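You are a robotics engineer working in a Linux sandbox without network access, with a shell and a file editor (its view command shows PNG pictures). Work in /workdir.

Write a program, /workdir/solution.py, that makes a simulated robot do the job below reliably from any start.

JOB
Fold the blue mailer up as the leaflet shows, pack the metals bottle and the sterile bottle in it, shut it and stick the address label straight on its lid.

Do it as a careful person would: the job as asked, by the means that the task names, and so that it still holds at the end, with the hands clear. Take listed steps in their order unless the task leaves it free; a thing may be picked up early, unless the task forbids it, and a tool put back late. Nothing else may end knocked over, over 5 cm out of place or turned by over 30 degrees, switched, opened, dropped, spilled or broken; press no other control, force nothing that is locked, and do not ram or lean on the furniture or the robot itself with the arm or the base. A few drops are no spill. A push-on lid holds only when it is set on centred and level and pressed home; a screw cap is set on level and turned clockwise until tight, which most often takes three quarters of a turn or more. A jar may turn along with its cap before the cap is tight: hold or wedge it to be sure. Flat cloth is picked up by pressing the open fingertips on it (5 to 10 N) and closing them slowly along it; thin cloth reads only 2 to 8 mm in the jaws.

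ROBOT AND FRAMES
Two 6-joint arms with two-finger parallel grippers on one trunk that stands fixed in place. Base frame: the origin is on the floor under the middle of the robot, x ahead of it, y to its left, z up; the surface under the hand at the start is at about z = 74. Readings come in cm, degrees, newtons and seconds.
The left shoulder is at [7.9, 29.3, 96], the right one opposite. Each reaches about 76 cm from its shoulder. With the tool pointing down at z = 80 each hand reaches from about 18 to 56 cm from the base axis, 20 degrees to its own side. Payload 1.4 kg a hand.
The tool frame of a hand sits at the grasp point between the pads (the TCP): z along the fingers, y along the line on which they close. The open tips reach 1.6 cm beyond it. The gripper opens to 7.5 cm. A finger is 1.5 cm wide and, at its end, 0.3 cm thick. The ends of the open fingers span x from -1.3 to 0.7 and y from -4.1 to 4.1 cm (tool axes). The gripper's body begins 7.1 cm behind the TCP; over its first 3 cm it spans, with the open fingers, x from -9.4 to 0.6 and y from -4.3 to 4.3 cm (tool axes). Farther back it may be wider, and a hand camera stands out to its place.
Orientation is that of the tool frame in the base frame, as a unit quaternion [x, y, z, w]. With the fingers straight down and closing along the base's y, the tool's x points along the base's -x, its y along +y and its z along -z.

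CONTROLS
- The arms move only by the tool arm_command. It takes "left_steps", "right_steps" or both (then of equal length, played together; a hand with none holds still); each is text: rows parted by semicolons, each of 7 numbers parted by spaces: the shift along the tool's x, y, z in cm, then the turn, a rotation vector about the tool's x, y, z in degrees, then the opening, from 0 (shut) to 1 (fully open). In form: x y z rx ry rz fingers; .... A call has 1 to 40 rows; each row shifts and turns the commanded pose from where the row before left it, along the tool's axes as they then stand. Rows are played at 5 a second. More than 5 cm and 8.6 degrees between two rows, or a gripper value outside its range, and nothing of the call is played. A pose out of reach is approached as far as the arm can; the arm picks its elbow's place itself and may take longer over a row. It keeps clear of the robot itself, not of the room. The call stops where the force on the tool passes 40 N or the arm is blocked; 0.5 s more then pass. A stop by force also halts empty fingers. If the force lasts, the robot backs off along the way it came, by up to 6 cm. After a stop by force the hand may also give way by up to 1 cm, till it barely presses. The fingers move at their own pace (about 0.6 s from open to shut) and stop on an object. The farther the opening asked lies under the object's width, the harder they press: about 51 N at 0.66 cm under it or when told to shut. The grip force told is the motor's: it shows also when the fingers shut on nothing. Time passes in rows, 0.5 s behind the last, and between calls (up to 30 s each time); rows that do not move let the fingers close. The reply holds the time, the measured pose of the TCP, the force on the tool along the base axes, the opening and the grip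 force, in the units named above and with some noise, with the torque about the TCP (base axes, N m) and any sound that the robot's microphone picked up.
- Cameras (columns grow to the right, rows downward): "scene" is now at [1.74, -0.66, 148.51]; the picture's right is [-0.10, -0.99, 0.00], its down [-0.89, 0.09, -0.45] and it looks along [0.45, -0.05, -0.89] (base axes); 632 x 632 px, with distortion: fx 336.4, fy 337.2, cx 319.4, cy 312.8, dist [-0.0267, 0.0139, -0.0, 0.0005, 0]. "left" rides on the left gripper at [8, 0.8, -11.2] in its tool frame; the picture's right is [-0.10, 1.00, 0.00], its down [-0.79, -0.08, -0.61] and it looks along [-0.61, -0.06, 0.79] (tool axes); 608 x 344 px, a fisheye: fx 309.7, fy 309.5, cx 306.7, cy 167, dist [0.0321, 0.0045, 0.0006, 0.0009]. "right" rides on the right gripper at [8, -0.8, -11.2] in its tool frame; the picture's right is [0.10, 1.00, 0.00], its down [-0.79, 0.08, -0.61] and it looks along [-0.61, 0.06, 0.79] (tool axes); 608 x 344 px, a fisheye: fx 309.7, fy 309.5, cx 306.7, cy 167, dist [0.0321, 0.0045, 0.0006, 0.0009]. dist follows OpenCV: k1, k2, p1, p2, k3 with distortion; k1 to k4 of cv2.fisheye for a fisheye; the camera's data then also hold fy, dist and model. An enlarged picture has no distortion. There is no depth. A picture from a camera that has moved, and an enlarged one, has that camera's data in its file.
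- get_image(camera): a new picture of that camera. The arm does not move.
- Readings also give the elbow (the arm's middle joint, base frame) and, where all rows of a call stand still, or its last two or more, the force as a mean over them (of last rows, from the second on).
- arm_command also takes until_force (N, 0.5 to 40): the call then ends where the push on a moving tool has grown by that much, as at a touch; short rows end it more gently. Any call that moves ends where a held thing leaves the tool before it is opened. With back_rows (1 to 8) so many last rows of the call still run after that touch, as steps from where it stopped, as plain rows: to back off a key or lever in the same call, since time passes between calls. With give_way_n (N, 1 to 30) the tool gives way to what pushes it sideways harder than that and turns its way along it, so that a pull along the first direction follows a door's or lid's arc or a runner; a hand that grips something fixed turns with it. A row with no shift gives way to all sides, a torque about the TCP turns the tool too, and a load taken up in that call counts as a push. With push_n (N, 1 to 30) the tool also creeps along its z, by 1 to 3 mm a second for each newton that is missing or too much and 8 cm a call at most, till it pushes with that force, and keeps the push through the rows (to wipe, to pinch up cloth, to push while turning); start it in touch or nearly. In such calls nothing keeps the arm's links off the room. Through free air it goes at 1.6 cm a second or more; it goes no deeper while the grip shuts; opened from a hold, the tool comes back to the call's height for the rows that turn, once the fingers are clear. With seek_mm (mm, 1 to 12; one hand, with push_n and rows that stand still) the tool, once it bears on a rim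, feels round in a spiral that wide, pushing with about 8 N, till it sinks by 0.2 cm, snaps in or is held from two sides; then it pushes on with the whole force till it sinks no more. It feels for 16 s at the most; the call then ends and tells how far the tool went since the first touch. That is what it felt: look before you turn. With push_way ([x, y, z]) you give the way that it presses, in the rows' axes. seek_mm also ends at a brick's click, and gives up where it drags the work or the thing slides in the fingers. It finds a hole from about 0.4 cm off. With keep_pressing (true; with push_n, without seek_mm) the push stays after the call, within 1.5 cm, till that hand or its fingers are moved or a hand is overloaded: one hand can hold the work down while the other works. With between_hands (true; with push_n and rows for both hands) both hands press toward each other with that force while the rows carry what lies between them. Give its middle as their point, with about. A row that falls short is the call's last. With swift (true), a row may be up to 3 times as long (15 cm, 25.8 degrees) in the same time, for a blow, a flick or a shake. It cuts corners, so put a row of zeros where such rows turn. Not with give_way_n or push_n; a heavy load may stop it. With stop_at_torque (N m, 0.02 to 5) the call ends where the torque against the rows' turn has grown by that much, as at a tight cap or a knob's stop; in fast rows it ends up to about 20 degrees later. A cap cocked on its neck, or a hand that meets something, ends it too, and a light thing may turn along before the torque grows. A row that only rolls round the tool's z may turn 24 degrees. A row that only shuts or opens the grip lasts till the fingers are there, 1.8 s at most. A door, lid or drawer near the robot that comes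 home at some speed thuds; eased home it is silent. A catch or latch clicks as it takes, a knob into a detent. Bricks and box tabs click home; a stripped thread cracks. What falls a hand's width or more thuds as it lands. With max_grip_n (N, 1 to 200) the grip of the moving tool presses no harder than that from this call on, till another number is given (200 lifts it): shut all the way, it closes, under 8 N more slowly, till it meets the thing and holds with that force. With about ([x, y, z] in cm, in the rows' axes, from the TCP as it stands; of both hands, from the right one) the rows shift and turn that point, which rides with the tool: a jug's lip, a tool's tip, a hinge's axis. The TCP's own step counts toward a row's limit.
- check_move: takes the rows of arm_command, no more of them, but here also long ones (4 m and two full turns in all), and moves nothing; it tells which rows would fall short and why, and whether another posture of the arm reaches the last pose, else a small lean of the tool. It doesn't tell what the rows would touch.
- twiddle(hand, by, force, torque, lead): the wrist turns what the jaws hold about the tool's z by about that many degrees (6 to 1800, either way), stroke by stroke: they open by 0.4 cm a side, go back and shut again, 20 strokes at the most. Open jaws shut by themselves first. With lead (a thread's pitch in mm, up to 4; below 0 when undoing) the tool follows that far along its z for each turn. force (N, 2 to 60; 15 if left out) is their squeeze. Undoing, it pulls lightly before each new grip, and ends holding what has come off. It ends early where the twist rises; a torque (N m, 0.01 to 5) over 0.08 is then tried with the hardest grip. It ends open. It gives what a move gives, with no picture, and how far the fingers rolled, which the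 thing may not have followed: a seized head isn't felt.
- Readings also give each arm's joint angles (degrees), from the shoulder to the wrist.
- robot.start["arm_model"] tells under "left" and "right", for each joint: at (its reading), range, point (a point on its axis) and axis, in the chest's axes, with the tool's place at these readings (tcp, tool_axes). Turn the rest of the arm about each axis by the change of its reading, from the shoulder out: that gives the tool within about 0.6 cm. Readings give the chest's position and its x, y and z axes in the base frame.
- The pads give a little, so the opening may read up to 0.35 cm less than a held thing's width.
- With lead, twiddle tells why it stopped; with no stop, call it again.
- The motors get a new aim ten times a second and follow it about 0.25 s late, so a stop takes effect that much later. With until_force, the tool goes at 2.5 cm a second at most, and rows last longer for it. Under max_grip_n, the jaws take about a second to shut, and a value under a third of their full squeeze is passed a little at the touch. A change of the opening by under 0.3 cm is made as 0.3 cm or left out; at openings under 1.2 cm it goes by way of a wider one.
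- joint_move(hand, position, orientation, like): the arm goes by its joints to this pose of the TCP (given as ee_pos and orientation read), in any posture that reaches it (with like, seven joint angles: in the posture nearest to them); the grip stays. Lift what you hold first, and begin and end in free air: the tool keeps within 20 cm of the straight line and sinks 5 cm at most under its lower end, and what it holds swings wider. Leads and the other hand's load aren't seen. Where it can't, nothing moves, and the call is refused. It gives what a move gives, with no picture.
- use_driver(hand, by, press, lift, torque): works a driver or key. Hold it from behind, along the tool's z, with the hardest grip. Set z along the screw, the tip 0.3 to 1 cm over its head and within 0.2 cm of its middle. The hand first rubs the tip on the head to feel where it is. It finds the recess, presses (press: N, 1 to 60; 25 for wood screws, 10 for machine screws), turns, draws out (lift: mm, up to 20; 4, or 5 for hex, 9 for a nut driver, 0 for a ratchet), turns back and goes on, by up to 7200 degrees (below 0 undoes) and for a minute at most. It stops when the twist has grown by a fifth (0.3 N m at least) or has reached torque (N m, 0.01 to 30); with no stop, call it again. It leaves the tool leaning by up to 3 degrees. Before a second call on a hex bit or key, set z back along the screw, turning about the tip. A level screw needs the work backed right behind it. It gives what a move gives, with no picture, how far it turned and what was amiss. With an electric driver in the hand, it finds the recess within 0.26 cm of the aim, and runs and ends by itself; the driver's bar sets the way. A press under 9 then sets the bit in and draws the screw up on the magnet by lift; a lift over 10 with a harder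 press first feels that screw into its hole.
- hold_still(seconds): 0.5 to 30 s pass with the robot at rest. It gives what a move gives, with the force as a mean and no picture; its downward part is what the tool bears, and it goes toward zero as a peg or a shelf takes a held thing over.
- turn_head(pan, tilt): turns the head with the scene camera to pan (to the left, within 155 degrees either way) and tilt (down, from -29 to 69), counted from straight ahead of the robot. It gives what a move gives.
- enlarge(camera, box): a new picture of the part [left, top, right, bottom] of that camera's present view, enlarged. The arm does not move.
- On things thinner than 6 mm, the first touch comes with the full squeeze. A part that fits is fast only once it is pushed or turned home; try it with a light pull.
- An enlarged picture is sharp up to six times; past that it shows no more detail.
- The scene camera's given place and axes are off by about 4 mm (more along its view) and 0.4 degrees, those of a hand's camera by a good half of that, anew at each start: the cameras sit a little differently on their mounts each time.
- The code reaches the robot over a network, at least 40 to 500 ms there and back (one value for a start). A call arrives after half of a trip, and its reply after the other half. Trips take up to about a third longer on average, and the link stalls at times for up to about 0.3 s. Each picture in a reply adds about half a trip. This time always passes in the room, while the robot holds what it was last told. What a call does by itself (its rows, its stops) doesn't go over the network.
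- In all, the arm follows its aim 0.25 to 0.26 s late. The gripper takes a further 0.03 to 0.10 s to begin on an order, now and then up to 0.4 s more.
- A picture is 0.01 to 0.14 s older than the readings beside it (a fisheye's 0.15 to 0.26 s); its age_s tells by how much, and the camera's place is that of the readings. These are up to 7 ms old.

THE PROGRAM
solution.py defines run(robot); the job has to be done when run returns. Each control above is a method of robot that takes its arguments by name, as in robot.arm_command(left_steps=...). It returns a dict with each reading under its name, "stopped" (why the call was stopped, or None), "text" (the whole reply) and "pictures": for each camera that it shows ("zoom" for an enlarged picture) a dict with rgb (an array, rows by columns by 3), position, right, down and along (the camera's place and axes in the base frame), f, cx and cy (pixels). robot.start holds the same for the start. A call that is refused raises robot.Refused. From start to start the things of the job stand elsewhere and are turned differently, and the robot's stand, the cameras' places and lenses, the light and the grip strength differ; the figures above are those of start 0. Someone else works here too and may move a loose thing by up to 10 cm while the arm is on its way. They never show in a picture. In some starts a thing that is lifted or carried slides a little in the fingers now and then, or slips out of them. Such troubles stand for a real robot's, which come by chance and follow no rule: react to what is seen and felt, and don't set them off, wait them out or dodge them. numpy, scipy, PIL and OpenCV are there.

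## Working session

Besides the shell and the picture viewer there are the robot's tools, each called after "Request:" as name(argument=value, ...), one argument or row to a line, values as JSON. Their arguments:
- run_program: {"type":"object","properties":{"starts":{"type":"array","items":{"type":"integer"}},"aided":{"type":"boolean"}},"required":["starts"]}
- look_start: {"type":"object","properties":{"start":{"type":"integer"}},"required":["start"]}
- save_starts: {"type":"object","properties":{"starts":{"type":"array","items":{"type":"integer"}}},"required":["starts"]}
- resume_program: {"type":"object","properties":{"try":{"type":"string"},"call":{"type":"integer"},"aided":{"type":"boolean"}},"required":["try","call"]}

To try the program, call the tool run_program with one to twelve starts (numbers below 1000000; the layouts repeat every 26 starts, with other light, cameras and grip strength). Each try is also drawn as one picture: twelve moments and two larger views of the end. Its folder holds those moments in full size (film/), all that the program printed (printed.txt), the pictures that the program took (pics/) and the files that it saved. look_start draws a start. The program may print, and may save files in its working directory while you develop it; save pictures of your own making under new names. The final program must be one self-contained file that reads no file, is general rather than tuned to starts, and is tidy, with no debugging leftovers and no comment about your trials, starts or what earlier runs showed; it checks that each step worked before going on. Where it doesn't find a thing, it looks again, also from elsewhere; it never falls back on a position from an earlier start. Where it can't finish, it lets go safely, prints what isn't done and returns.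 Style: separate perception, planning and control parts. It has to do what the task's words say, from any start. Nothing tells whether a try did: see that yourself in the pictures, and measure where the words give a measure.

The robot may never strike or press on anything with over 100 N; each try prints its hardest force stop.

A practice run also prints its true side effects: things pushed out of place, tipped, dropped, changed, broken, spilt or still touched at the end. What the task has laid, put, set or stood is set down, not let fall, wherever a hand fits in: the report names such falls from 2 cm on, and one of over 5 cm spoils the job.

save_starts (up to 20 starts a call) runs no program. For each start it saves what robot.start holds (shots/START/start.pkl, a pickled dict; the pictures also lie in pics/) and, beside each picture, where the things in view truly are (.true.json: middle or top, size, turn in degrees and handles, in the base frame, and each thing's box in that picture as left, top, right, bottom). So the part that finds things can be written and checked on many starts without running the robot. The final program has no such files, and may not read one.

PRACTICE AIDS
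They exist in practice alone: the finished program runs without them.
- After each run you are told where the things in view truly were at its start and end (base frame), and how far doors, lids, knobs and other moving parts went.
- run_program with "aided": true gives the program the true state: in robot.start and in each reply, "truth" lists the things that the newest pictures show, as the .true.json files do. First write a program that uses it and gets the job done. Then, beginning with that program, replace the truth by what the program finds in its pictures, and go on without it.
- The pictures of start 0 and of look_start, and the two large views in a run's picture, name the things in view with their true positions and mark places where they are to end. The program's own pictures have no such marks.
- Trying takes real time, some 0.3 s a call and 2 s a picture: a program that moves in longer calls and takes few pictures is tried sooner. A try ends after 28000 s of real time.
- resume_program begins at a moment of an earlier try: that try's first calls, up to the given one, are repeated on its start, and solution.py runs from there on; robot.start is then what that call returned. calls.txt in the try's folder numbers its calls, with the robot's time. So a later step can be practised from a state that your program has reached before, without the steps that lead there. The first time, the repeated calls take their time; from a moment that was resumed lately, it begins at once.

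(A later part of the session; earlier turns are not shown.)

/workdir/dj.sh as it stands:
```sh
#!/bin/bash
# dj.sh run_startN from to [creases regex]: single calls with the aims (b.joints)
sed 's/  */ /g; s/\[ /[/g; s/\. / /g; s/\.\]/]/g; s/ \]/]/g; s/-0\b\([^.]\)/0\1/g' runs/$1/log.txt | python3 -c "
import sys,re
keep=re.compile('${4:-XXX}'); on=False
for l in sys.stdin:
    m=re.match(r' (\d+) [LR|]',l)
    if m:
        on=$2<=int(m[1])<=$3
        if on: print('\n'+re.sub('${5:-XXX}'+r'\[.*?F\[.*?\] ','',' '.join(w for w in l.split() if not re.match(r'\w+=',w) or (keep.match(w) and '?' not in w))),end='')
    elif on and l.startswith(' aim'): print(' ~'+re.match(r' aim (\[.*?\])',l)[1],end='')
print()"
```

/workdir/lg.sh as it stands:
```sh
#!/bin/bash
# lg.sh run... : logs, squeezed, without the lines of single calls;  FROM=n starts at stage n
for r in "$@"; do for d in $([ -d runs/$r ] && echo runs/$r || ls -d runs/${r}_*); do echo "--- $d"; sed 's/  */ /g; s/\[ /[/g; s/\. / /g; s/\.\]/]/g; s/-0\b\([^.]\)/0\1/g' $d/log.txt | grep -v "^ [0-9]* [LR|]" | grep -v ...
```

```bash
cd /workdir; ./dj.sh 126_start2 640 700 'lid|tuck' R;  ./lg.sh 126_start2 | tail -20
```

```text
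640 | [-0.6 0.1] -1 lid=32 tuck=60 ~[2.3 6 2.4]
641 | [-0.6 0.1] -1 lid=32 tuck=60 ~[2.1 6.3 2.9]
642 | [-0.6 0.1] -1 lid=32 tuck=60 ~[2.1 6.3 2.9]
643 L[4.5 -1.7 20.3]2.5/0 <31 F[-1 -2 -2] | [-0.6 0.1] -1 lid=32 tuck=60 ~[4.3 -1.4 19.4]
644 L[4.2 -1.2 16.2]2.5/0 <31 F[1 -1 2] | [-0.6 0.1] -1 lid=32 tuck=60 ~[4.3 -1.4 16.4]
645 L[4.4 -1.3 13.9]3.7/0 <31 F[-1 1 2] | [-0.5 0.3] 0 lid=34 tuck=64 ~[4.3 -1.2 13.9]
646 L[4.4 -1.8 12.5]4.4/0 <31 F[0 0 4] | [-0.5 0.3] 0 lid=40 tuck=77 ~[4.3 -1.8 12.4]
647 L[4.4 -1.8 10.6]5.0/0 <31 F[0 -1 3] | [-0.6 0.3] -1 lid=48 tuck=98 ~[4.3 -1.7 10.7]
648 L[4.3 -1.5 9.9]4.4/1 <31 F[1 -2 3] | [-0.6 0.5] -1 lid=52 tuck=114 ~[4.3 -1.6 9.8]
649 L[4.2 -1.6 8.7]3.7/1 <30 F[-1 -4 3] | [-0.6 0.5] -1 lid=54 tuck=124 ~[4.3 -1.3 9.1]
650 L[4.3 -1.6 8.4]3.6/1 <31 F[3 3 2] | [-0.5 0.5] -1 lid=56 tuck=127 ~[4.3 -1.7 8.2]
651 L[4.4 -2 7.2]3.6/2 <32 F[2 3 2] | [-0.5 0.5] -1 lid=66 tuck=127 ~[4.3 -2 7.3]
652 L[4.3 -2.3 6.3]3.6/2 <34 F[2 2 1] | [-0.6 0.5] -1 lid=72 tuck=126 ~[4.3 -2.2 6.3]
653 L[4.3 -2.3 7.1]3.7/4 <31 F[-2 -4 3] | [-0.6 0.5] -1 lid=69 tuck=124 ~[4.3 -2.8 6.9]
654 L[3.9 -3.8 6]5.5/0 <29 F[-2 -4 2] | [-1 -0.2] -1 lid=83 tuck=96 ~[4.3 -3.9 6.7]
655 L[3.8 -4.2 5.4]7.5/0 <29 F[0 5 4] | [-1.2 -0.2] -1 lid=91 tuck=89 ~[4.3 -5 5.9]
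656 L[3.8 -4.2 5.4]7.5/0 <29 F[-2 -5 8] | [-1.2 -0.2] -1 lid=91 tuck=89 ~[4.3 -5.1 5.4]
657 L[3.8 -4.1 5.6]7.5/0 <29 F[-1 2 12] | [-1.2 -0.2] -1 lid=91 tuck=89 ~[4.3 -5.1 5.3]
658 L[3.5 -4.1 8.2]7.5/0 <29 F[1 -1 -2] | [-1.2 -0.2] -1 lid=91 tuck=89 ~[3.8 -4.1 8.6]
659 L[3.7 -4.2 19]7.5/0 <29 F[-4 -6 -2] | [-1.2 -0.2] -1 lid=91 tuck=89 ~[3.8 -4.1 19.6]
660 L[3.7 -4.2 19]7.5/0 <29 F[-3 -5 -2] | [-1.2 -0.2] -1 lid=91 tuck=89 ~[10.1 9.5 5.9]
661 | [-1.2 -0.2] -1 lid=91 tuck=89 ~[-25.4 -12.7 17]
662 | [-1.2 -0.2] -1 tuck=89 ~[26.6 -9.9 17]
664 | [-0.5 0.5] 0 lid=91 ~[22 0 17]
--- runs/126_start2
== 8 shutting the lid
 side#636 lid=32(33) tuck=60(54)
 shut#636-660 left
 look#663 (43.7 0.2 -94)d[-0.5 -0.4]+0 ov0.97 lid=91?(55) 
 side#666 lid=91(90) tuck=89(69)
 done #666 t0 cpu7
```

```bash
cd /workdir && cat lg.sh; nproc; W=150 ./lg.sh 124 | awk '/^---/{p=1} /^== 8/{p=0} p' | grep -v '^ *aim' | cut -c1-150
```

```text
#!/bin/bash
# lg.sh run... : logs, squeezed, without the lines of single calls;  FROM=n starts at stage n
for r in "$@"; do for d in $([ -d runs/$r ] && echo runs/$r || ls -d runs/${r}_*); do echo "--- $d"; sed 's/  */ /g; s/\[ /[/g; s/\. / /g; s/\.\]/]/g; s/-0\b\([^.]\)/0\1/g' $d/log.txt | grep -v "^ [0-9]* [LR|]" | grep -v "^ aim" | sed -n "/^== ${FROM:-}/,\$p" | sed -E "s,[LR][FB]E=0\(90\) ?,,g" | cut -c1-${W:-150}; done; done
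2
--- runs/124_start11
== 0 finding the things
 look#9 (48.7 22.5 -150)d[-0.3 -0.5]+0 ov0.97 
 label#10 exp [52.2 -17 230 ] 7.5 seen [52.2 -17.2 233.9] true [52.5, -17.0, 81.5] -126.0 0 on box [17 36.4 7.5] 24
 find#10 label [52 -17 234] d [-0.3 -0.2] 0
 find#11 metals [44 41 -173] d [-0.6 -1 ] 0
 find#12 sterile [62 44 168] d [-0.9 -0.9] -1
 done #12 t0 cpu4
== 1 laying the blank square
 slide#12-21 10/10 -> [42 4 -78]
 look#24 (39.5 4.8 -91)d[-0.3 -0.5]0 ov0.96 
 done #24 t0 cpu3
== 2 checking the arms against the blank
 look#27 (39.5 4.8 -91)d[-0.3 -0.5]0 ov0.97 
 calibrate#28-56 left 0.47 [-0.2 -1 1.2 0.5 -0.2 0.1] [0.3 -0.3 -0.5]
 look#58 (39.6 5.1 -91)d[-0.2 -0.2]0 ov0.98 
 calibrate#58-86 right 0.62 [-0.8 -0.7 1.3 -0.3 -2.7 1.3] [0.2 -0.8 -0.2]
 look#88 (39.6 5.1 -91)d[-0.2 -0.2]0 ov0.98 
 done #88 t0 cpu10
== 3 raising the front and back walls
 slide#88-96 3/3 -> [42 6 -91]
 look#99 (41.4 6.0 -92)d[-0.2 -0.2]+0 ov0.98 
 prise#99-108 left 25
 look#110 (41.5 6.1 -92)d[-0.2 -0.2]+0 ov0.98 front=6?
 slide#110-118 5/5 -> [42 14 -92]
 look#121 (41.8 11.2 -94)d[-0.2 -0.2]+0 ov0.98 
 prise#121-130 left 37
 look#132 (41.9 11.1 -94)d[-0.2 -0.2]+0 ov0.98 front=16
 prise#132-141 left 36
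 look#143 (41.9 10.9 -93)d[-0.2 -0.2]+0 ov0.98 LBE=7?
 prise#143-152 left 42
 look#155 (41.9 10.5 -93)d[-0.2 -0.2]0 ov0.98 LBE=17
 STOP 161 stopped in row 22 (left hand): the arm was blocked; the commanded pose is now the measured one
 prise#155-164 left 49
 look#166 (40.5 10.7 -94)d[-0.5 -0.2]+0 ov0.97 base=17
 carry#166-178 metals left (15, 0, 0, 0) -> [43 52 -90]
 find#183 metals [42 52 -93] d [-0.2 -0.4] -3
 slide#183-191 7/7 -> [38 22 -94]
 look#194 (38.7 18.6 -95)d[-0.5 -0.2]+0 ov0.96 
 push_round#200-218 right back 0.0
 look#222 (38.6 18.8 -95)d[-0.2 -0.1]0 ov0.98 back=51? LBE=21(30) RBE=0(7) RW=21
 slide#222-230 4/4 -> [44 18 -95]
 look#232 (43.3 18.0 -96)d[-0.2 -0.1]+0 ov0.98 LBE=21(32)
 push_round#243-265 right front 0.2
 look#269 (43.3 18.0 -96)d[-0.3 -0.2]+0 ov0.98 front=90?(94) LFE=-18 LBE=21(34) RFE=-18
 tow#269-276 left -> [37 -2 -96]
 look#279 (36.0 -2.0 -96)d[-0.2 -0.1]+0 ov0.98 
 push_round#285-300 left back 0.0
 look#304 (35.2 -1.8 -94)d[-0.2 -0.1]+0 ov0.97 back=84? LBE=-3 RBE=-8 RW=-6
 done #304 t0 cpu29
== 4 turning the ears in
 tow#304-311 left -> [40 -2 -94]
 look#313 (39.1 -1.8 -94)d[-0.2 -0.2]+0 ov0.97 
 push_round#319-332 left back ear 0.0
 push_round#332-347 left front ear 0.0
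 look#351 (39.1 -1.8 -94)d[-0.2 -0.1]+0 ov0.97 front=82? back=73? LFE=78 LBE=73?
 tow#351-358 right -> [44 20 -94]
 look#361 (44.3 19.8 -94)d[-0.2 -0.1]0 ov0.97 
 push_round#367-381 right back ear 0.0
 push_round#381-396 right front ear 0.0
 look#400 (44.3 19.8 -94)d[-0.2 -0.1]0 ov0.97 front=82? back=70? RFE=83 RBE=80(85)
 done #400 t0 cpu10
== 5 rolling the side walls
 carry#400-412 metals left (30, 0, 0, 0) -> [55 52 -120]
 find#417 metals [55 51 -122] d [-0.3 -0.6] -3
 carry#417-429 metals left (30, 0, 0, 0) -> [55 52 -120]
 find#433 metals [55 51 -123] d [-0.3 -0.5] -3
 STOP 454 stopped in row 4 (left hand): the held thing left the tool; the commanded pose is now the measured one
 SOUND 471 heard: click, click
 lock_side#458-473 left clicks 2
 look#475 (45.5 20.0 -94)d[-0.3 -0.1]+0 ov0.97 LO=89
 tow#475-482 left -> [41 16 -94]
 look#485 (40.8 16.2 -93)d[-0.2 0 ]+0 ov0.97 
 STOP 508 stopped in row 7 (right hand): the held thing left the tool; the commanded pose is now the measured one
 SOUND 510 heard: click, click
 lock_side#510-513 right clicks 2
 look#515 (41.0 16.5 -93)d[-0.2 -0.1]+0 ov0.97 RO=90 RT=87(30) RI=93(70)
 done #515 t0 cpu12
== 6 folding the wings and the tuck flap
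 tow#515-522 left -> [38 0 -93]
 look#525 (37.8 -0.1 -92)d[-0.3 -0.2]+1 ov0.97 
 push_round#529-539 left tuck 0.0
 look#571 (39.6 -1.2 -93)d[-0.2 -0.2]0 ov0.97 LW=104 RW=93(102)
 side#574 lid=0(0) tuck=58(57)
 done #574 t0 cpu10
== 7 packing the bottles
 find#579 metals [54 50 -120] d [-0.3 -0.5] -3
 find#580 sterile [62 44 169] d [-0.6 -0.4] 0
 tow#580-587 left -> [43 -2 -93]
 look#590 (42.8 -2.1 -93)d[-0.2 -0.3]0 ov0.97 RW=93(102)
 carry#590-602 sterile left (40, 180, -15, 0) -> [43 -5 87]
 find#607 metals [54 50 -121] d [-0.3 -0.5] -4
 find#608 sterile [43 -5 87] d [-0.4 -0.2] 0
 look#609 (43.0 -2.2 -93)d[-0.2 -0.2]+0 ov0.97 
 carry#609-621 metals left (40, 0, 0, 0) -> [43 1 -93]
 find#625 metals [44 1 -92] d [-0.1 -0.2] 0
 find#626 sterile [43 -5 86] d [-0.3 -0.1] 0
 look#627 (43.2 -2.1 -94)d[-0.2 -0.2]0 ov0.97 lid=-1?
 done #627 t0 cpu12
--- runs/124_start2
== 0 finding the things
 look#9 (38.6 -14.4 -94)d[-0.4 -0.5]0 ov0.97 
 label#10 exp [55 -37 230] 7.5 seen [55 -37.3 234.7] true [55.4, -36.9, 81.5] -125.0 0 on box [21.8 18 7.5] -31
 find#10 label [55 -37 235] d [-0.4 -0.4] 0
 find#11 metals [41 19 -75] d [-0.6 -0.6] 0
 find#12 sterile [54 20 -139] d [-0.8 -0.7] 0
 done #12 t0 cpu4
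== 1 laying the blank square
 slide#12-21 6/6 -> [40 -6 -88]
 look#24 (39.7 -6.7 -91)d[-0.5 -0.5]0 ov0.97 
 done #24 t0 cpu3
== 2 checking the arms against the blank
 look#27 (39.7 -6.7 -91)d[-0.5 -0.5]0 ov0.97 
 calibrate#28-56 left 0.50 [0.2 -0.8 0.1 -1.8 2 -2.6] [-1.6 -1.1 -0.5]
 look#58 (39.7 -6.7 -91)d[-0.5 -0.5]0 ov0.98 
 calibrate#58-86 right 0.53 [-0.8 -0.8 2.7 -1.1 -2.5 1.5] [0.4 -0.9 0.2]
 look#88 (39.7 -6.6 -91)d[-0.5 -0.4]0 ov0.98 
 done #88 t0 cpu10
== 3 raising the front and back walls
 prise#88-97 left 25
 look#100 (40.0 -6.7 -91)d[-0.5 -0.5]0 ov0.98 front=8?
 prise#100-109 right 37
 look#111 (40.0 -6.8 -91)d[-0.5 -0.4]0 ov0.98 front=20?
 STOP 118 stopped in row 9 (right hand): the held thing left the tool; the commanded pose is now the measured one
 prise#111-121 right 36
 look#123 (40.1 -6.2 -92)d[-0.5 -0.5]0 ov0.98 RBE=8
 prise#123-132 right 42
 look#134 (40.1 -5.4 -92)d[-0.5 -0.4]0 ov0.98 RBE=17
 prise#134-143 right 49
 look#145 (39.1 -5.1 -92)d[-0.5 -0.4]0 ov0.98 back=18?
 carry#145-157 metals left (15, 0, 0, 0) -> [45 52 -90]
 find#162 metals [45 51 -92] d [-0.6 -0.8] -2
 carry#162-174 sterile left (15, 0, 0, 0) -> [33 52 -90]
 find#178 sterile [33 52 -93] d [-0.5 -0.7] -3
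 slide#178-186 4/4 -> [37 -10 -92]
 look#189 (37.3 -9.0 -91)d[-0.7 -0.5]+0 ov0.97 
 push_round#195-213 left back 0.0
 look#217 (37.2 -9.1 -91)d[-0.5 -0.4]0 ov0.98 back=54? LBE=0? LW=20 RBE=19
 slide#217-225 5/5 -> [44 -10 -91]
 look#227 (42.8 -9.8 -91)d[-0.4 -0.5]+0 ov0.97 
 push_round#238-255 left front 0.1
 look#259 (42.7 -9.7 -91)d[-0.5 -0.5]+0 ov0.96 front=90? LFE=-36 RFE=-36
 tow#259-266 left -> [40 -10 -91]
 look#268 (40.3 -9.8 -90)d[-0.4 -0.5]0 ov0.96 
 push_round#274-290 left back 0.0
 look#294 (40.2 -9.7 -90)d[-0.5 -0.4]+0 ov0.97 back=91? lid=0? LBE=-19 LW=16 RBE=-17? RW=0
 done #294 t0 cpu28
== 4 turning the ears in
 tow#294-301 right -> [42 -10 -90]
 look#303 (41.5 -10.0 -90)d[-0.5 -0.4]+0 ov0.97 
 push_round#309-323 left back ear 0.0
 push_round#323-337 left front ear 0.0
 look#341 (41.5 -10.0 -90)d[-0.5 -0.4]+0 ov0.97 front=83? back=79? LFE=78 LBE=75(79)
 tow#341-348 right -> [42 -2 -90]
 look#351 (41.7 -2.1 -90)d[-0.5 -0.4]+0 ov0.97 
 push_round#357-371 right back ear 0.0
 push_round#371-385 right front ear 0.0
 look#389 (41.7 -2.1 -90)d[-0.5 -0.4]+0 ov0.98 front=82?(86) back=77? RFE=81 RBE=79?
 done #389 t0 cpu10
== 5 rolling the side walls
 SOUND 419 heard: click, click
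 lock_side#413-421 left clicks 2
 look#423 (41.8 -3.8 -91)d[-0.5 -0.4]+0 ov0.97 LO=90 LT=86(0) LI=93(0)
 SOUND 450 heard: click, click
 lock_side#447-452 right clicks 2
 look#454 (42.3 -2.1 -90)d[-0.5 -0.4]0 ov0.97 RO=90
 done #454 t0 cpu6
== 6 folding the wings and the tuck flap
 push_round#458-467 right tuck 0.0
 look#494 (39.1 -2.8 -93)d[-0.5 -0.4]0 ov0.98 LW=14 RW=4
 side#497 lid=0?(4) tuck=60(51)
 look#530 (41.1 -3.8 -90)d[-0.5 -0.4]0 ov0.97 LW=104(109) RW=93(99)
 side#533 lid=1?(3) tuck=60(57)
 done #533 t0 cpu11
== 7 packing the bottles
 find#538 metals [45 51 -92] d [-0.6 -0.8] -2
 find#539 sterile [33 52 -93] d [-0.5 -0.7] -3
 tow#539-546 left -> [43 -2 -90]
 look#549 (42.5 -1.9 -91)d[-0.5 -0.4]+0 ov0.97 
 carry#549-561 metals left (34, 0, 0, 0) -> [43 -5 -91]
 find#566 metals [43 -4 -91] d [-0.2 -0.4] 0
 find#567 sterile [33 52 -92] d [-0.5 -0.7] -2
 look#568 (44.1 -2.4 -91)d[-0.5 -0.4]+0 ov0.97 
 carry#568-580 sterile left (15, 0, 0, 0) -> [45 52 -90]
 find#584 metals [43 -4 -91] d [-0.2 -0.4] 0
 find#585 sterile [45 52 -90] d [-0.6 -0.8] 0
 look#586 (44.1 -2.4 -91)d[-0.5 -0.4]+0 ov0.97 
 carry#586-598 sterile left (40, 0, 0, 0) -> [44 1 -91]
 find#602 metals [43 -5 -91] d [-0.3 -0.3] -1
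 find#603 sterile [45 1 -91] d [-0.4 -0.4] -1
 look#604 (44.4 -2.4 -92)d[-0.5 -0.5]0 ov0.97 
 done #604 t0 cpu12
--- runs/124_start24
== 0 finding the things
 look#9 (51.5 5.8 -131)d[1.4 0.3]-1 ov0.97 
 label#10 exp [65 -25 270] 7.5 seen [65 -24.9 263.3] true [63.7, -25.1, 81.5] -96.0 0 on box [14.7 30.1 7.5] 34
 find#10 label [65 -25 263] d [1.3 0.2] -1
 find#11 metals [50 29 85] d [0.9 0.2] 1
 find#12 sterile [59 41 -78] d [1.4 0.2] -2
 done #12 t0 cpu4
== 1 laying the blank square
 slide#12-21 8/8 -> [48 4 -78]
 look#24 (48.5 4.1 -108)d[1.3 0.4]0 ov0.97 
 slide#24-33 5/5 -> [48 4 -83]
 look#36 (47.8 3.7 -93)d[1.3 0.3]0 ov0.97 
 done #36 t0 cpu4
== 2 checking the arms against the blank
 look#39 (47.8 3.7 -93)d[1.3 0.3]0 ov0.97 
 calibrate#40-68 left 0.47 [0.5 -1.1 1.1 -0.9 2.7 4.7] [0.8 0.4 -0.3]
 look#70 (47.3 3.8 -93)d[0.8 0.4]0 ov0.97 
 calibrate#70-98 right 0.59 [-0.6 -1 0.7 4.1 -1.8 1.2] [2.4 0.2 -1 ]
 look#100 (47.3 3.8 -93)d[0.8 0.4]0 ov0.97 
 done #100 t0 cpu10
== 3 raising the front and back walls
 slide#100-108 3/3 -> [48 6 -93]
 look#111 (47.7 5.6 -94)d[0.8 0.4]+0 ov0.97 
 prise#111-120 left 25
 look#122 (47.8 5.6 -94)d[0.9 0.5]+0 ov0.97 front=7
 carry#122-134 metals left (15, 180, 0, 0) -> [43 52 90]
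 find#139 metals [43 52 95] d [0.7 0.3] 5
 slide#139-147 8/8 -> [48 18 -94]
 look#150 (48.1 12.8 -95)d[0.9 0.4]0 ov0.95 
 prise#150-159 left 37
 look#162 (48.2 12.8 -95)d[0.9 0.4]0 ov0.97 front=12
 slide#162-170 4/4 -> [48 18 -95]
 look#173 (48.1 16.0 -96)d[0.9 0.5]0 ov0.97 
 prise#173-182 left 37
 look#184 (48.1 16.0 -96)d[0.9 0.5]+0 ov0.97 front=18
 prise#184-193 left 36
 look#195 (48.2 15.4 -95)d[0.9 0.5]+0 ov0.96 LBE=11
 prise#195-204 left 42
 look#206 (48.2 15.0 -95)d[0.9 0.4]+0 ov0.96 LBE=20
 STOP 212 stopped in row 22 (left hand): the arm was blocked; the commanded pose is now the measured one
 prise#206-215 left 49
 look#218 (46.8 15.3 -95)d[0.8 0.5]0 ov0.97 back=20?
 slide#218-226 3/3 -> [44 14 -95]
 look#228 (44.8 14.6 -95)d[0.6 0.4]+0 ov0.96 
 push_round#234-252 right back 0.0
 look#256 (44.6 14.7 -95)d[0.9 0.5]0 ov0.97 back=50? LBE=24(33) RBE=0 RW=22
 push_round#267-289 right front 0.1
 look#293 (44.8 14.6 -95)d[0.9 0.5]-1 ov0.97 front=81?(88) LFE=0 LBE=24(33)
 tow#293-300 right -> [43 12 -95]
 look#302 (43.2 12.3 -94)d[0.9 0.5]0 ov0.97 LBE=24(33)
 push_round#308-322 right back 0.0
 look#326 (43.0 12.3 -94)d[0.8 0.5]0 ov0.95 back=90? lid=0? LBE=-8? LW=-1 RBE=-16 RW=17
 done #326 t0 cpu29
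== 4 turning the ears in
 tow#326-333 right -> [44 4 -94]
 look#336 (44.1 4.1 -94)d[0.8 0.4]0 ov0.96 
 push_round#342-355 left back ear 0.0
 push_round#355-370 left front ear 0.0
 look#374 (44.1 4.1 -94)d[0.8 0.5]0 ov0.96 front=74?(69) back=79? LFE=82(0) LBE=76?
 push_round#380-395 left front ear 0.0
 look#399 (44.1 4.1 -94)d[0.8 0.5]0 ov0.95 front=70?(65) back=79? LFE=91 LBE=76?
 push_round#405-419 right back ear 0.0
 push_round#419-433 right front ear 0.0
 look#437 (44.1 4.1 -94)d[0.8 0.4]0 ov0.95 front=69? back=76? RFE=82 RBE=77(83)
 done #437 t0 cpu11
== 5 rolling the side walls
 SOUND 468 heard: click, click
 lock_side#461-469 right clicks 2
 look#471 (44.2 5.1 -93)d[0.9 0.4]0 ov0.96 RO=89(96) RT=85(0) RI=94(0)
 SOUND 497 heard: click, click
 lock_side#495-499 left clicks 2
 look#501 (44.8 3.7 -94)d[0.8 0.4]0 ov0.97 LO=90
 done #501 t0 cpu6
== 6 folding the wings and the tuck flap
 tow#501-508 left -> [43 2 -94]
 look#511 (42.2 2.1 -94)d[0.8 0.5]0 ov0.96 
 push_round#515-525 right tuck 0.0
 look#554 (44.3 3.0 -94)d[0.8 0.4]0 ov0.96 LW=26 RW=104(110)
 side#557 lid=-1(2) tuck=67(54)
 look#591 (46.5 3.8 -94)d[0.8 0.4]+0 ov0.96 LW=93(101) RW=104(111)
 side#594 lid=1(4) tuck=67(48)
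 done #594 t0 cpu14
== 7 packing the bottles
 find#599 metals [43 52 95] d [0.7 0.3] 5
 find#600 sterile [58 41 -78] d [0.9 0.4] -2
 carry#600-612 sterile left (40, 0, 0, 0) -> [47 1 -94]
 find#616 metals [43 52 95] d [0.7 0.3] 5
 find#617 sterile [47 1 -93] d [0.9 0.3] 2
 look#618 (46.5 3.8 -94)d[0.8 0.4]+0 ov0.96 
 carry#618-630 metals left (40, 180, 0, 0) -> [47 7 86]
 find#634 metals [51 6 86] d [3.9 0.8] 0
 find#635 sterile [50 0 -93] d [1 0.4] 0
 look#636 (50.3 2.8 -94)d[0.8 0.4]+0 ov0.96 
 done #636 t0 cpu8
--- runs/124_start6
== 0 finding the things
 look#9 (39.4 11.8 -99)d[0.4 -0.4]+0 ov0.96 
 label#10 exp [45.8 -31 300 ] 7.5 seen [45.7 -31 301.3] true [45.3, -30.7, 81.5] -58.0 0 on box [41.4 12.9 7.5] 41
 find#10 label [46 -31 301] d [0.4 -0.3] -1
 find#11 metals [45 32 -61] d [0.4 -0.5] -1
 find#12 sterile [55 30 -33] d [0.1 -0.4] 1
 done #12 t0 cpu4
== 1 laying the blank square
 carry#12-24 metals left (15, 0, 0, 0) -> [43 52 -90]
 find#28 metals [43 51 -94] d [0.4 -0.8] -4
 slide#28-37 5/5 -> [43 4 -87]
 look#40 (41.8 3.7 -88)d[0.4 -0.5]+0 ov0.97 
 done #40 t0 cpu4
== 2 checking the arms against the blank
 look#43 (41.8 3.7 -88)d[0.4 -0.5]+0 ov0.96 
 calibrate#44-72 left 0.43 [0.2 -0.9 1 1.7 1.1 1.3] [1.2 -0.5 -0.6]
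 look#74 (41.7 3.8 -88)d[0.3 -0.4]+0 ov0.97 
 calibrate#74-102 right 0.48 [0 -0.3 0.1 5 -0.8 -2.8] [2.4 -0.7 -0.9]
 look#104 (41.7 3.8 -88)d[0.3 -0.4]+0 ov0.97 
 done #104 t0 cpu10
== 3 raising the front and back walls
 slide#104-112 2/2 -> [43 4 -88]
 look#115 (43.0 4.3 -88)d[0.3 -0.3]0 ov0.98 
 prise#115-124 left 25
 look#126 (42.9 4.3 -88)d[0.4 -0.3]0 ov0.97 front=6?
 slide#126-134 5/5 -> [43 12 -88]
 look#137 (42.8 10.0 -91)d[0.3 -0.3]0 ov0.97 
 prise#137-146 left 37
 look#148 (42.9 10.0 -91)d[0.3 -0.3]0 ov0.97 front=14
 prise#148-157 left 36
 look#159 (42.9 9.6 -91)d[0.3 -0.3]+0 ov0.97 LBE=11?
 prise#159-168 left 42
 look#170 (42.9 9.3 -91)d[0.3 -0.3]+0 ov0.97 LBE=20?
 STOP 176 stopped in row 22 (left hand): the arm was blocked; the commanded pose is now the measured one
 prise#170-179 left 49
 look#182 (41.3 9.5 -92)d[0.1 -0.3]+0 ov0.96 base=19
 push_round#188-206 right back 0.0
 look#210 (41.1 9.4 -93)d[0.4 -0.3]+0 ov0.97 back=50? lid=0? LBE=24?(31) RBE=0(6) RW=22
 slide#210-218 3/3 -> [44 10 -93]
 look#220 (43.4 10.0 -94)d[0.4 -0.3]+0 ov0.95 
 push_round#231-253 right front 0.1
 look#257 (43.3 9.9 -93)d[0.3 -0.3]+1 ov0.95 front=96?(101) LFE=-39 RFE=-39
 push_round#263-277 right back 0.0
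 look#281 (43.2 9.9 -94)d[0.3 -0.3]+0 ov0.96 back=87? lid=0? LBE=-5? RBE=-12? RW=17
 done #281 t0 cpu22
== 4 turning the ears in
 carry#281-293 sterile left (15, 0, -15, 0) -> [55 52 -90]
 find#298 sterile [55 52 -91] d [0.2 -0.4] -2
 push_round#304-317 left back ear 0.0
 push_round#317-331 left front ear 0.0
 look#335 (43.2 9.9 -94)d[0.3 -0.3]0 ov0.96 front=85? back=75? LFE=77(72) LBE=73?
 push_round#341-355 right back ear 0.0
 push_round#355-370 right front ear 0.0
 look#374 (43.2 9.9 -94)d[0.3 -0.3]0 ov0.97 front=87? back=73? RFE=80 RBE=77(84)
 done #374 t0 cpu9
== 5 rolling the side walls
 tow#374-381 right -> [41 16 -94]
 look#384 (41.2 15.9 -95)d[0.3 -0.3]+0 ov0.97 
 STOP 405 stopped in row 5 (right hand): the held thing left the tool; the commanded pose is now the measured one
 STOP 409 stopped in row 7 (right hand): the held thing left the tool; the commanded pose is now the measured one
 SOUND 425 heard: click, click
 lock_side#411-427 right clicks 2
 look#429 (41.1 17.7 -94)d[0.3 -0.3]-1 ov0.97 RO=90
 carry#429-441 metals left (15, 0, 0, 0) -> [55 40 -90]
 find#446 metals [57 40 -89] d [0.3 -0.2] -1
 STOP 470 stopped in row 2 (left hand): the held thing left the tool; the commanded pose is now the measured one
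 SOUND 474 heard: click, click
 lock_side#471-476 left clicks 2
 look#478 (41.2 17.0 -94)d[0.3 -0.3]0 ov0.96 LO=90
 done #478 t0 cpu11
== 6 folding the wings and the tuck flap
 tow#478-485 right -> [38 8 -94]
 look#488 (38.0 8.3 -94)d[0.3 -0.2]0 ov0.96 
 push_round#492-502 left tuck 0.0
 look#529 (34.8 8.8 -93)d[0.3 -0.3]+0 ov0.97 LW=2 RW=15
 side#532 lid=1?(4) tuck=54(45)
 tow#532-539 left -> [42 8 -93]
 look#542 (41.6 7.8 -93)d[0.4 -0.3]0 ov0.97 
 look#576 (43.7 6.7 -92)d[0.4 -0.3]+0 ov0.96 LW=104 RW=94
 side#579 lid=1(3) tuck=54(51)
 done #579 t0 cpu18
== 7 packing the bottles
 find#584 metals [57 40 -88] d [0.3 -0.2] 0
 find#585 sterile [55 52 -91] d [0.2 -0.4] -2
 carry#585-597 metals left (40, 0, 0, 0) -> [44 4 -92]
 find#601 metals [44 4 -89] d [0.4 -0.4] 1
 find#602 sterile [55 52 -91] d [0.2 -0.4] -2
 look#603 (43.7 6.7 -92)d[0.3 -0.3]+0 ov0.96 
 carry#603-615 sterile left (40, 0, 0, 0) -> [44 10 -92]
 find#619 metals [45 4 -91] d [0.5 -0.4] 1
 find#620 sterile [44 10 -91] d [0.5 -0.4] 1
 look#621 (44.0 6.8 -94)d[0.3 -0.3]+0 ov0.96 
 done #621 t0 cpu8
```

```bash
cd /workdir && ./dj.sh 124_start24 600 632 'lid|LW|RW' R; ./dj.sh 124_start2 466 494 'lid|LW|RW';  ./dj.sh 124_start6 501 529 'lid|LW|RW'
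```

```text
601 L[-35.9 3.7 7.4]7.2/0 <-12 F[1 -3 1] | [0.5 -0.8] 0 LW=93 ~[-36.1 4 7.8]
604 L[-37.8 9 0.8]7.2/0 <-11 F[0 -4 2] | [0.5 -0.8] 0 LW=93 ~[-37.8 9.4 0.9]
605 L[-37.5 8.8 0.7]3.4/16 <-10 F[0 -3 2] | [0.5 -0.8] 0 LW=93 ~[-37.8 9.4 0.9]
606 L[-37.8 8.7 4.5]3.4/16 <-10 F[0 0 -3] | [0.5 -0.8] 0 LW=93 ~[-37.8 9.4 5.2]
607 L[-19.8 -4.5 5.4]3.4/16 <1 F[-1 3 -1] | [0.5 -0.8] 0 LW=93 RW=104 ~[-20 -4.4 5.2]
609 L[3.3 0.4 3.3]3.4/15 <2 F[-2 -3 1] | [0.5 -0.8] 0 RW=104 ~[2.9 0.6 2.9]
610 L[3 0 1.1]3.4/16 <1 F[-1 0 4] | [0.5 -0.8] 0 LW=93 RW=104 ~[2.9 0.6 1]
611 L[3 -0.5 1.3]4.6/0 <1 F[2 3 -3] | [0.5 -0.8] 0 LW=93 RW=102 ~[3 0 1.2]
612 L[2.8 -7.4 10.6]4.6/0 <1 F[2 3 -1] | [0.5 -0.8] 0 LW=93 RW=100 ~[2.9 -7 10.8]
613 | [0.5 -0.8] 0 ~[-42.7 -24.2 28]
619 L[-46.9 -11.7 7.9]6.9/0 <-7 F[-1 1 2] | [0.5 -0.8] 0 LW=93 ~[-46.7 -11.4 7.8]
622 L[-48.1 -5.8 1.1]6.9/0 <-3 F[2 -3 1] | [0.5 -0.8] 0 LW=93 ~[-47.9 -5.4 0.9]
623 L[-48 -5.4 1.3]3.4/16 <-2 F[2 -2 3] | [0.5 -0.8] 0 LW=93 ~[-47.9 -5.4 0.9]
624 L[-47.6 -5.7 5]3.4/16 <-1 F[0 -1 -4] | [0.5 -0.8] 0 LW=93 ~[-47.9 -5.4 5.2]
625 L[-19.9 -4.8 5.3]3.4/17 <1 F[-1 -3 0] | [0.5 -0.8] 0 LW=93 ~[-20 -4.3 5.2]
627 L[-2 1.5 4.6]3.4/16 <3 F[0 -3 6] | [1.2 2.4] -1 LW=93 ~[-2.9 0.7 2.9]
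628 L[-1.8 2.2 4.1]3.4/16 <2 F[-1 -4 13] | [1.2 2.9] 0 LW=93 ~[-2.9 0.7 1]
629 L[-1.5 2.3 4.4]4.6/0 <3 F[0 0 -2] | [1.2 3] 0 LW=93 ~[-1.8 2.2 4.2]
630 L[-2 -5.7 13.1]4.6/0 <3 F[1 4 0] | [1.2 3] 0 LW=93 RW=100 ~[-2.1 -5.5 13]
631 | [1.2 3] 0 ~[-42.7 -24.3 28]

466 L[-6.5 5.4 10.5]0.2/19 <72 F[1 2 -6] R[-0.9 2.7 14.5]0.0/45 <47 F[-1 4 2] | [-0.2 0.5] -1 LW=3 ~[-6.6 5.4 10.8] ~[-1 3 15]
467 L[-6.6 5.6 10.7]0.2/19 <72 F[0 5 -2] R[2.7 4.6 22.8]0.0/46 <55 F[0 -3 0] | [-0.3 0.6] -1 LW=4 ~[-6.6 5.4 10.8] ~[3 4.6 22.8]
468 L[-6.7 5.6 10.7]0.2/19 <72 F[1 3 -2] R[14 12.1 14.3]5.5/0 <62 F[-1 0 1] | [-0.4 0.6] -1 LW=4 ~[14.2 12.1 14.6]
469 L[-6.7 5.6 10.7]0.2/18 <72 F[1 3 -2] R[11.2 11.1 9.8]5.5/0 <62 F[1 0 0] | [-0.4 0.6] -1 LW=4 ~[11.2 11.6 10.6]
470 L[-6.6 5.4 10.7]0.2/19 <72 F[-1 -1 -2] R[11 9 10.4]5.5/0 <62 F[2 6 -1] | [-0.4 0.4] -1 LW=4 RW=4 ~[-6.6 5.4 10.8] ~[11.2 8.9 10.7]
471 L[-6.5 5.2 10.8]0.2/22 <72 F[-3 -4 1] R[10.8 6.9 10.9]5.5/0 <63 F[4 8 -1] | [-0.6 -0.4] -4 LW=8 RW=16 ~[-6.6 5.4 10.8] ~[10.4 6.7 10.8]
472 L[-6.7 5 10.6]0.2/24 <72 F[-4 -1 2] R[9.2 6.8 10.7]5.5/0 <68 F[4 7 -2] | [-0.9 -0.8] -5 LW=10 lid=-2 RW=17 ~[-6.6 5.4 10.8] ~[9 6 10.8]
473 L[-6.2 4.2 10.8]0.2/21 <73 F[-3 -1 -2] R[7.3 6.2 11.4]3.7/0 <72 F[4 7 -1] | [-0.3 -1.9] -5 LW=7 lid=-2 RW=10 ~[-6.6 5.4 10.8] ~[7.5 5.5 10.8]
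474 L[-6.3 4.3 10.7]0.2/20 <73 F[-1 -1 -3] R[7 5.9 11.2]2.6/0 <72 F[3 6 -2] | [-0.4 -1.7] -4 LW=7 lid=-2 RW=12 ~[-6.6 5.4 10.8] ~[7.1 5.3 10.8]
475 L[-6.4 5.2 10.9]0.2/19 <72 F[1 -1 -2] R[6.5 6.1 11.1]0.0/46 <72 F[1 6 0] | [-0.4 -0.3] -2 LW=6 lid=-2 RW=14 ~[-6.6 5.4 10.8] ~[6.6 5.2 10.8]
476 L[-6.6 5.4 10.8]6.0/0 <72 F[-1 5 -1] R[6.4 5.9 11]0.0/46 <72 F[1 4 -1] | [-0.5 -0.5] -5 LW=12 RW=4 ~[-6.6 5.4 10.8]
477 L[-13.8 5.2 13.5]6.0/0 <62 F[1 0 -2] R[6.4 5.8 11]0.0/46 <72 F[-1 3 -2] | [-0.5 -0.5] -5 LW=12 RW=4 ~[-13.8 5.4 13.8]
478 R[6.4 5.8 11]0.0/45 <72 F[0 4 -2] | [-0.5 -0.5] -5 LW=12 RW=4 ~[-14.2 12.1 14.6]
479 L[-11.2 11.6 11.2]5.7/0 <62 F[0 7 0] R[6.4 5.8 11]0.0/45 <72 F[1 2 -1] | [-0.5 -0.5] -5 LW=12 RW=4 ~[-11.2 11.6 10.6]
480 L[-11.1 8.6 10.3]5.7/0 <62 F[-2 7 -1] R[6.4 5.3 11]0.0/45 <72 F[-1 2 -1] | [-0.6 -0.7] -6 LW=12 RW=4 ~[-11.2 8.9 10.7] ~[6.6 5.2 10.8]
481 L[-9.7 5.6 10.9]5.7/0 <64 F[-1 6 -2] R[6.5 5.5 10.9]0.0/46 <72 F[0 4 0] | [0.4 -2] 0 LW=14 RW=4 ~[-10.4 6.7 10.8] ~[6.6 5.2 10.8]
482 L[-7.3 7 11.5]3.7/0 <72 F[-1 5 -2] R[6.1 4.6 10.9]0.0/45 <73 F[0 -1 2] | [0.4 -2.4] -1 LW=14 RW=4 ~[-7.5 5.5 10.8] ~[6.6 5.2 10.8]
483 L[-7.3 6.4 11]2.6/0 <72 F[-2 6 -2] R[6.1 5 11.1]0.0/45 <73 F[0 2 -2] | [0.4 -2.4] -1 LW=14 RW=4 ~[-7.1 5.3 10.8] ~[6.6 5.2 10.8]
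484 L[-7.1 5.7 10.6]2.6/0 <71 F[-1 5 -2] R[6.2 4.9 11.1]0.0/45 <73 F[1 4 -1] | [0.4 -2.4] -1 LW=14 RW=4 ~[-7.1 5.3 10.8] ~[6.6 5.2 10.8]
485 L[-6.6 5.3 10.5]0.0/43 <72 F[-1 4 -2] R[6.5 5.4 10.8]0.0/45 <72 F[0 -4 0] | [0.4 -2.4] -1 LW=14 RW=4 ~[-6.6 5.2 10.8] ~[6.6 5.2 10.8]
486 L[-7.3 6.3 11.2]2.6/0 <72 F[1 -3 2] R[6.5 5.4 10.8]0.0/45 <72 F[0 -2 2] | [0.4 -2.4] -1 LW=14 RW=4 ~[-7.5 5.7 10.8]
487 L[-11.2 6.4 10.9]5.5/0 <67 F[2 -6 1] R[6.5 5.5 10.8]0.0/45 <72 F[-1 -3 2] | [0.4 -2.4] -1 LW=14 RW=4 ~[-11.3 6.7 10.8]
488 L[-15.3 6.4 14.4]5.5/0 <67 F[2 -4 0] R[6.5 5.5 10.8]0.0/45 <72 F[0 -3 0] | [0.4 -2.4] -1 LW=14 RW=4 ~[-15.3 6.7 14.8]
489 L[-15.3 6.4 14.4]5.5/0 <67 F[3 -4 -1] R[7 6.6 11.4]2.6/0 <72 F[-2 -5 1] | [0.4 -2.5] -2 LW=14 RW=4 ~[7.5 5.7 10.8]
490 L[-15.3 6.4 14.4]5.5/0 <67 F[3 -4 1] R[11 6.7 11]5.5/0 <68 F[-2 -5 1] | [0.3 -2.7] -3 LW=14 RW=4 ~[11.3 6.7 10.8]
491 L[-15.4 6.5 14.5]5.5/0 <67 F[2 -5 0] R[15.2 6.8 14.7]5.5/0 <67 F[-3 -5 0] | [0.3 -2.7] -3 LW=14 RW=4 ~[15.3 6.7 14.8]
492 R[15.2 6.8 14.7]5.5/0 <67 F[-2 -5 0] | [0.3 -2.7] -3 LW=14 RW=4 ~[-26 -9.4 17]
493 | [0.3 -2.7] -3 LW=14 RW=4 ~[26 -9.2 17]

501 L[1 2.8 15]0.0/46 <48 F[-2 2 5] R[6.5 5.4 11]0.1/17 <72 F[-2 4 -5] | [-0.4 -0.8] 1 RW=5 ~[1 3 15] ~[6.6 5.5 10.8]
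502 L[-2.9 4.7 22.9]0.0/46 <54 F[2 -7 0] R[6.5 5.4 11]0.1/17 <73 F[0 0 4] | [-0.4 -0.8] 1 RW=5 ~[-3 4.7 22.8] ~[6.6 5.5 10.8]
503 L[-14.3 12.1 14.6]5.5/0 <62 F[-1 0 1] R[6.5 5.4 11]0.1/18 <73 F[0 0 3] | [-0.5 -0.8] 1 RW=5 ~[-14.2 12.1 14.6]
504 L[-11.2 11.8 10.8]5.5/0 <62 F[-1 0 2] R[6.5 5.4 11]0.1/18 <72 F[0 0 3] | [-0.5 -0.8] 1 RW=5 ~[-11.2 11.6 10.6]
505 L[-11.1 9 10.3]5.5/0 <62 F[-2 6 -1] R[6.4 5.3 11]0.1/18 <73 F[1 0 3] | [-0.5 -0.8] 1 RW=5 ~[-11.2 8.9 10.7] ~[6.6 5.5 10.8]
506 L[-10.5 7.1 10.7]5.5/0 <63 F[-4 6 0] R[6.5 5.3 10.9]0.2/20 <72 F[2 -1 3] | [-0.1 -1.1] 3 LW=14 RW=8 ~[-10.4 6.7 10.7] ~[6.6 5.5 10.8]
507 L[-9.1 6.3 11]5.5/0 <68 F[-2 0 0] R[6.4 4.5 11]0.2/19 <73 F[3 0 1] | [-0.1 -2.1] 5 LW=13 lid=-2 RW=8 ~[-9 6 10.8] ~[6.6 5.5 10.8]
508 L[-6.7 6.2 11.4]2.6/0 <74 F[-6 4 -1] R[6.3 4.5 11.1]0.1/18 <73 F[2 0 -2] | [-0.2 -2] 3 LW=12 lid=-2 RW=6 ~[-7.1 5.3 10.8] ~[6.6 5.5 10.8]
509 L[-6.7 5.8 10.7]0.0/46 <72 F[-3 4 -1] R[6.5 5 11]0.1/18 <73 F[2 -3 1] | [-0.2 -1.6] 2 LW=10 RW=6 ~[-6.6 5.3 10.8] ~[6.6 5.5 10.8]
510 L[-6.7 5.6 10.5]0.0/46 <72 F[-3 4 -2] R[6.5 5.8 10.8]6.0/0 <72 F[-1 0 3] | [0.1 -1.3] 5 RW=12 ~[6.6 5.5 10.8]
511 L[-6.7 5.5 10.5]0.0/47 <72 F[-4 2 -1] R[13.8 5.4 13.7]6.0/0 <62 F[-1 0 -3] | [0.1 -1.3] 5 RW=12 ~[13.8 5.5 13.8]
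512 L[-6.7 5.5 10.5]0.0/46 <72 F[-2 3 -1] R[14.3 12.3 15.7]5.4/0 <62 F[-1 -2 -1] | [0.1 -1.4] 5 RW=12 ~[14.2 12.1 14.6]
513 L[-6.7 5.5 10.5]0.0/47 <72 F[-2 3 -1] R[11.4 11.8 10.8]5.4/0 <62 F[0 1 1] | [0.1 -1.4] 5 RW=12 ~[11.2 11.6 10.6]
514 L[-6.6 5.4 10.9]0.0/46 <72 F[-1 2 -1] R[11.3 9.1 10.7]5.4/0 <62 F[-1 5 -1] | [0.1 -1.4] 5 RW=12 ~[-6.6 5.3 10.8] ~[11.2 8.9 10.7]
515 L[-6.6 5.5 10.6]0.0/46 <72 F[-3 4 -1] R[9.9 5.7 10.8]5.4/0 <64 F[-1 5 -2] | [-0.5 -2.9] -1 RW=15 ~[-6.6 5.3 10.8] ~[10.4 6.7 10.7]
516 L[-6.3 5.1 10.8]0.0/46 <73 F[-2 5 -2] R[7.4 7.5 12.1]3.6/0 <73 F[1 0 3] | [-0.6 -3.2] -1 RW=15 ~[-6.6 5.3 10.8] ~[7.5 5.5 10.8]
517 L[-6.5 4.9 10.7]0.0/46 <72 F[-1 1 -2] R[6.9 6.9 11.6]2.6/0 <73 F[1 -2 1] | [-0.6 -3.3] -1 RW=15 ~[-6.6 5.3 10.8] ~[7.1 5.3 10.8]
518 L[-6.5 4.9 10.6]0.0/46 <72 F[0 -1 -2] R[7 6.4 11.1]2.6/0 <72 F[2 -2 2] | [-0.6 -3.3] 0 RW=15 ~[-6.6 5.3 10.8] ~[7.1 5.3 10.8]
519 L[-6.5 5 10.7]0.0/46 <72 F[0 0 -2] R[7 5.7 11]2.6/0 <72 F[1 -1 1] | [-0.6 -3.3] 0 RW=15 ~[-6.6 5.3 10.8] ~[7.1 5.3 10.8]
520 L[-6.6 5.5 10.8]0.0/46 <72 F[-1 1 -2] R[6.5 5.9 11.2]0.0/46 <72 F[1 1 2] | [-0.6 -3.3] 0 RW=15 ~[-6.6 5.3 10.8] ~[6.6 5.3 10.8]
521 L[-6.6 5.5 10.8]0.0/46 <72 F[0 1 -1] R[7.3 6.7 11.4]2.6/0 <72 F[1 -2 -3] | [-0.6 -3.3] 0 RW=15 ~[7.5 5.7 10.8]
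522 L[-6.6 5.6 10.9]0.0/46 <72 F[0 0 -2] R[11.3 6.8 10.8]5.5/0 <67 F[-2 4 -2] | [-0.6 -3.3] 0 RW=15 ~[11.3 6.7 10.7]
523 L[-6.7 5.6 10.9]0.0/45 <72 F[-1 0 -2] R[15.3 6.6 14.7]5.5/0 <67 F[-2 -1 -2] | [-0.6 -3.3] 0 RW=15 ~[15.3 6.7 14.7]
524 L[-7.3 6.6 11]2.6/0 <72 F[3 -4 2] R[15.3 6.6 14.7]5.5/0 <67 F[-1 -1 -4] | [-0.6 -3.3] 0 RW=15 ~[-7.5 5.7 10.8]
525 L[-11.3 6.9 10.8]5.5/0 <66 F[4 -4 1] R[15.3 6.6 14.8]5.5/0 <67 F[-1 -1 -2] | [-0.6 -3.6] 1 LW=2 RW=15 ~[-11.3 6.7 10.7]
526 L[-15.3 6.7 14.5]5.5/0 <61 F[-1 4 -1] R[15.3 6.7 14.8]5.5/0 <67 F[0 1 -3] | [-0.6 -3.6] 1 LW=2 RW=15 ~[-15.3 6.7 14.7]
527 R[15.3 6.7 14.9]5.5/0 <67 F[-2 1 -3] | [-0.6 -3.6] 1 LW=2 RW=15 ~[-25.6 -6.9 17]
528 | [-0.6 -3.6] 1 LW=2 RW=15 ~[26.3 -3.1 17]
```

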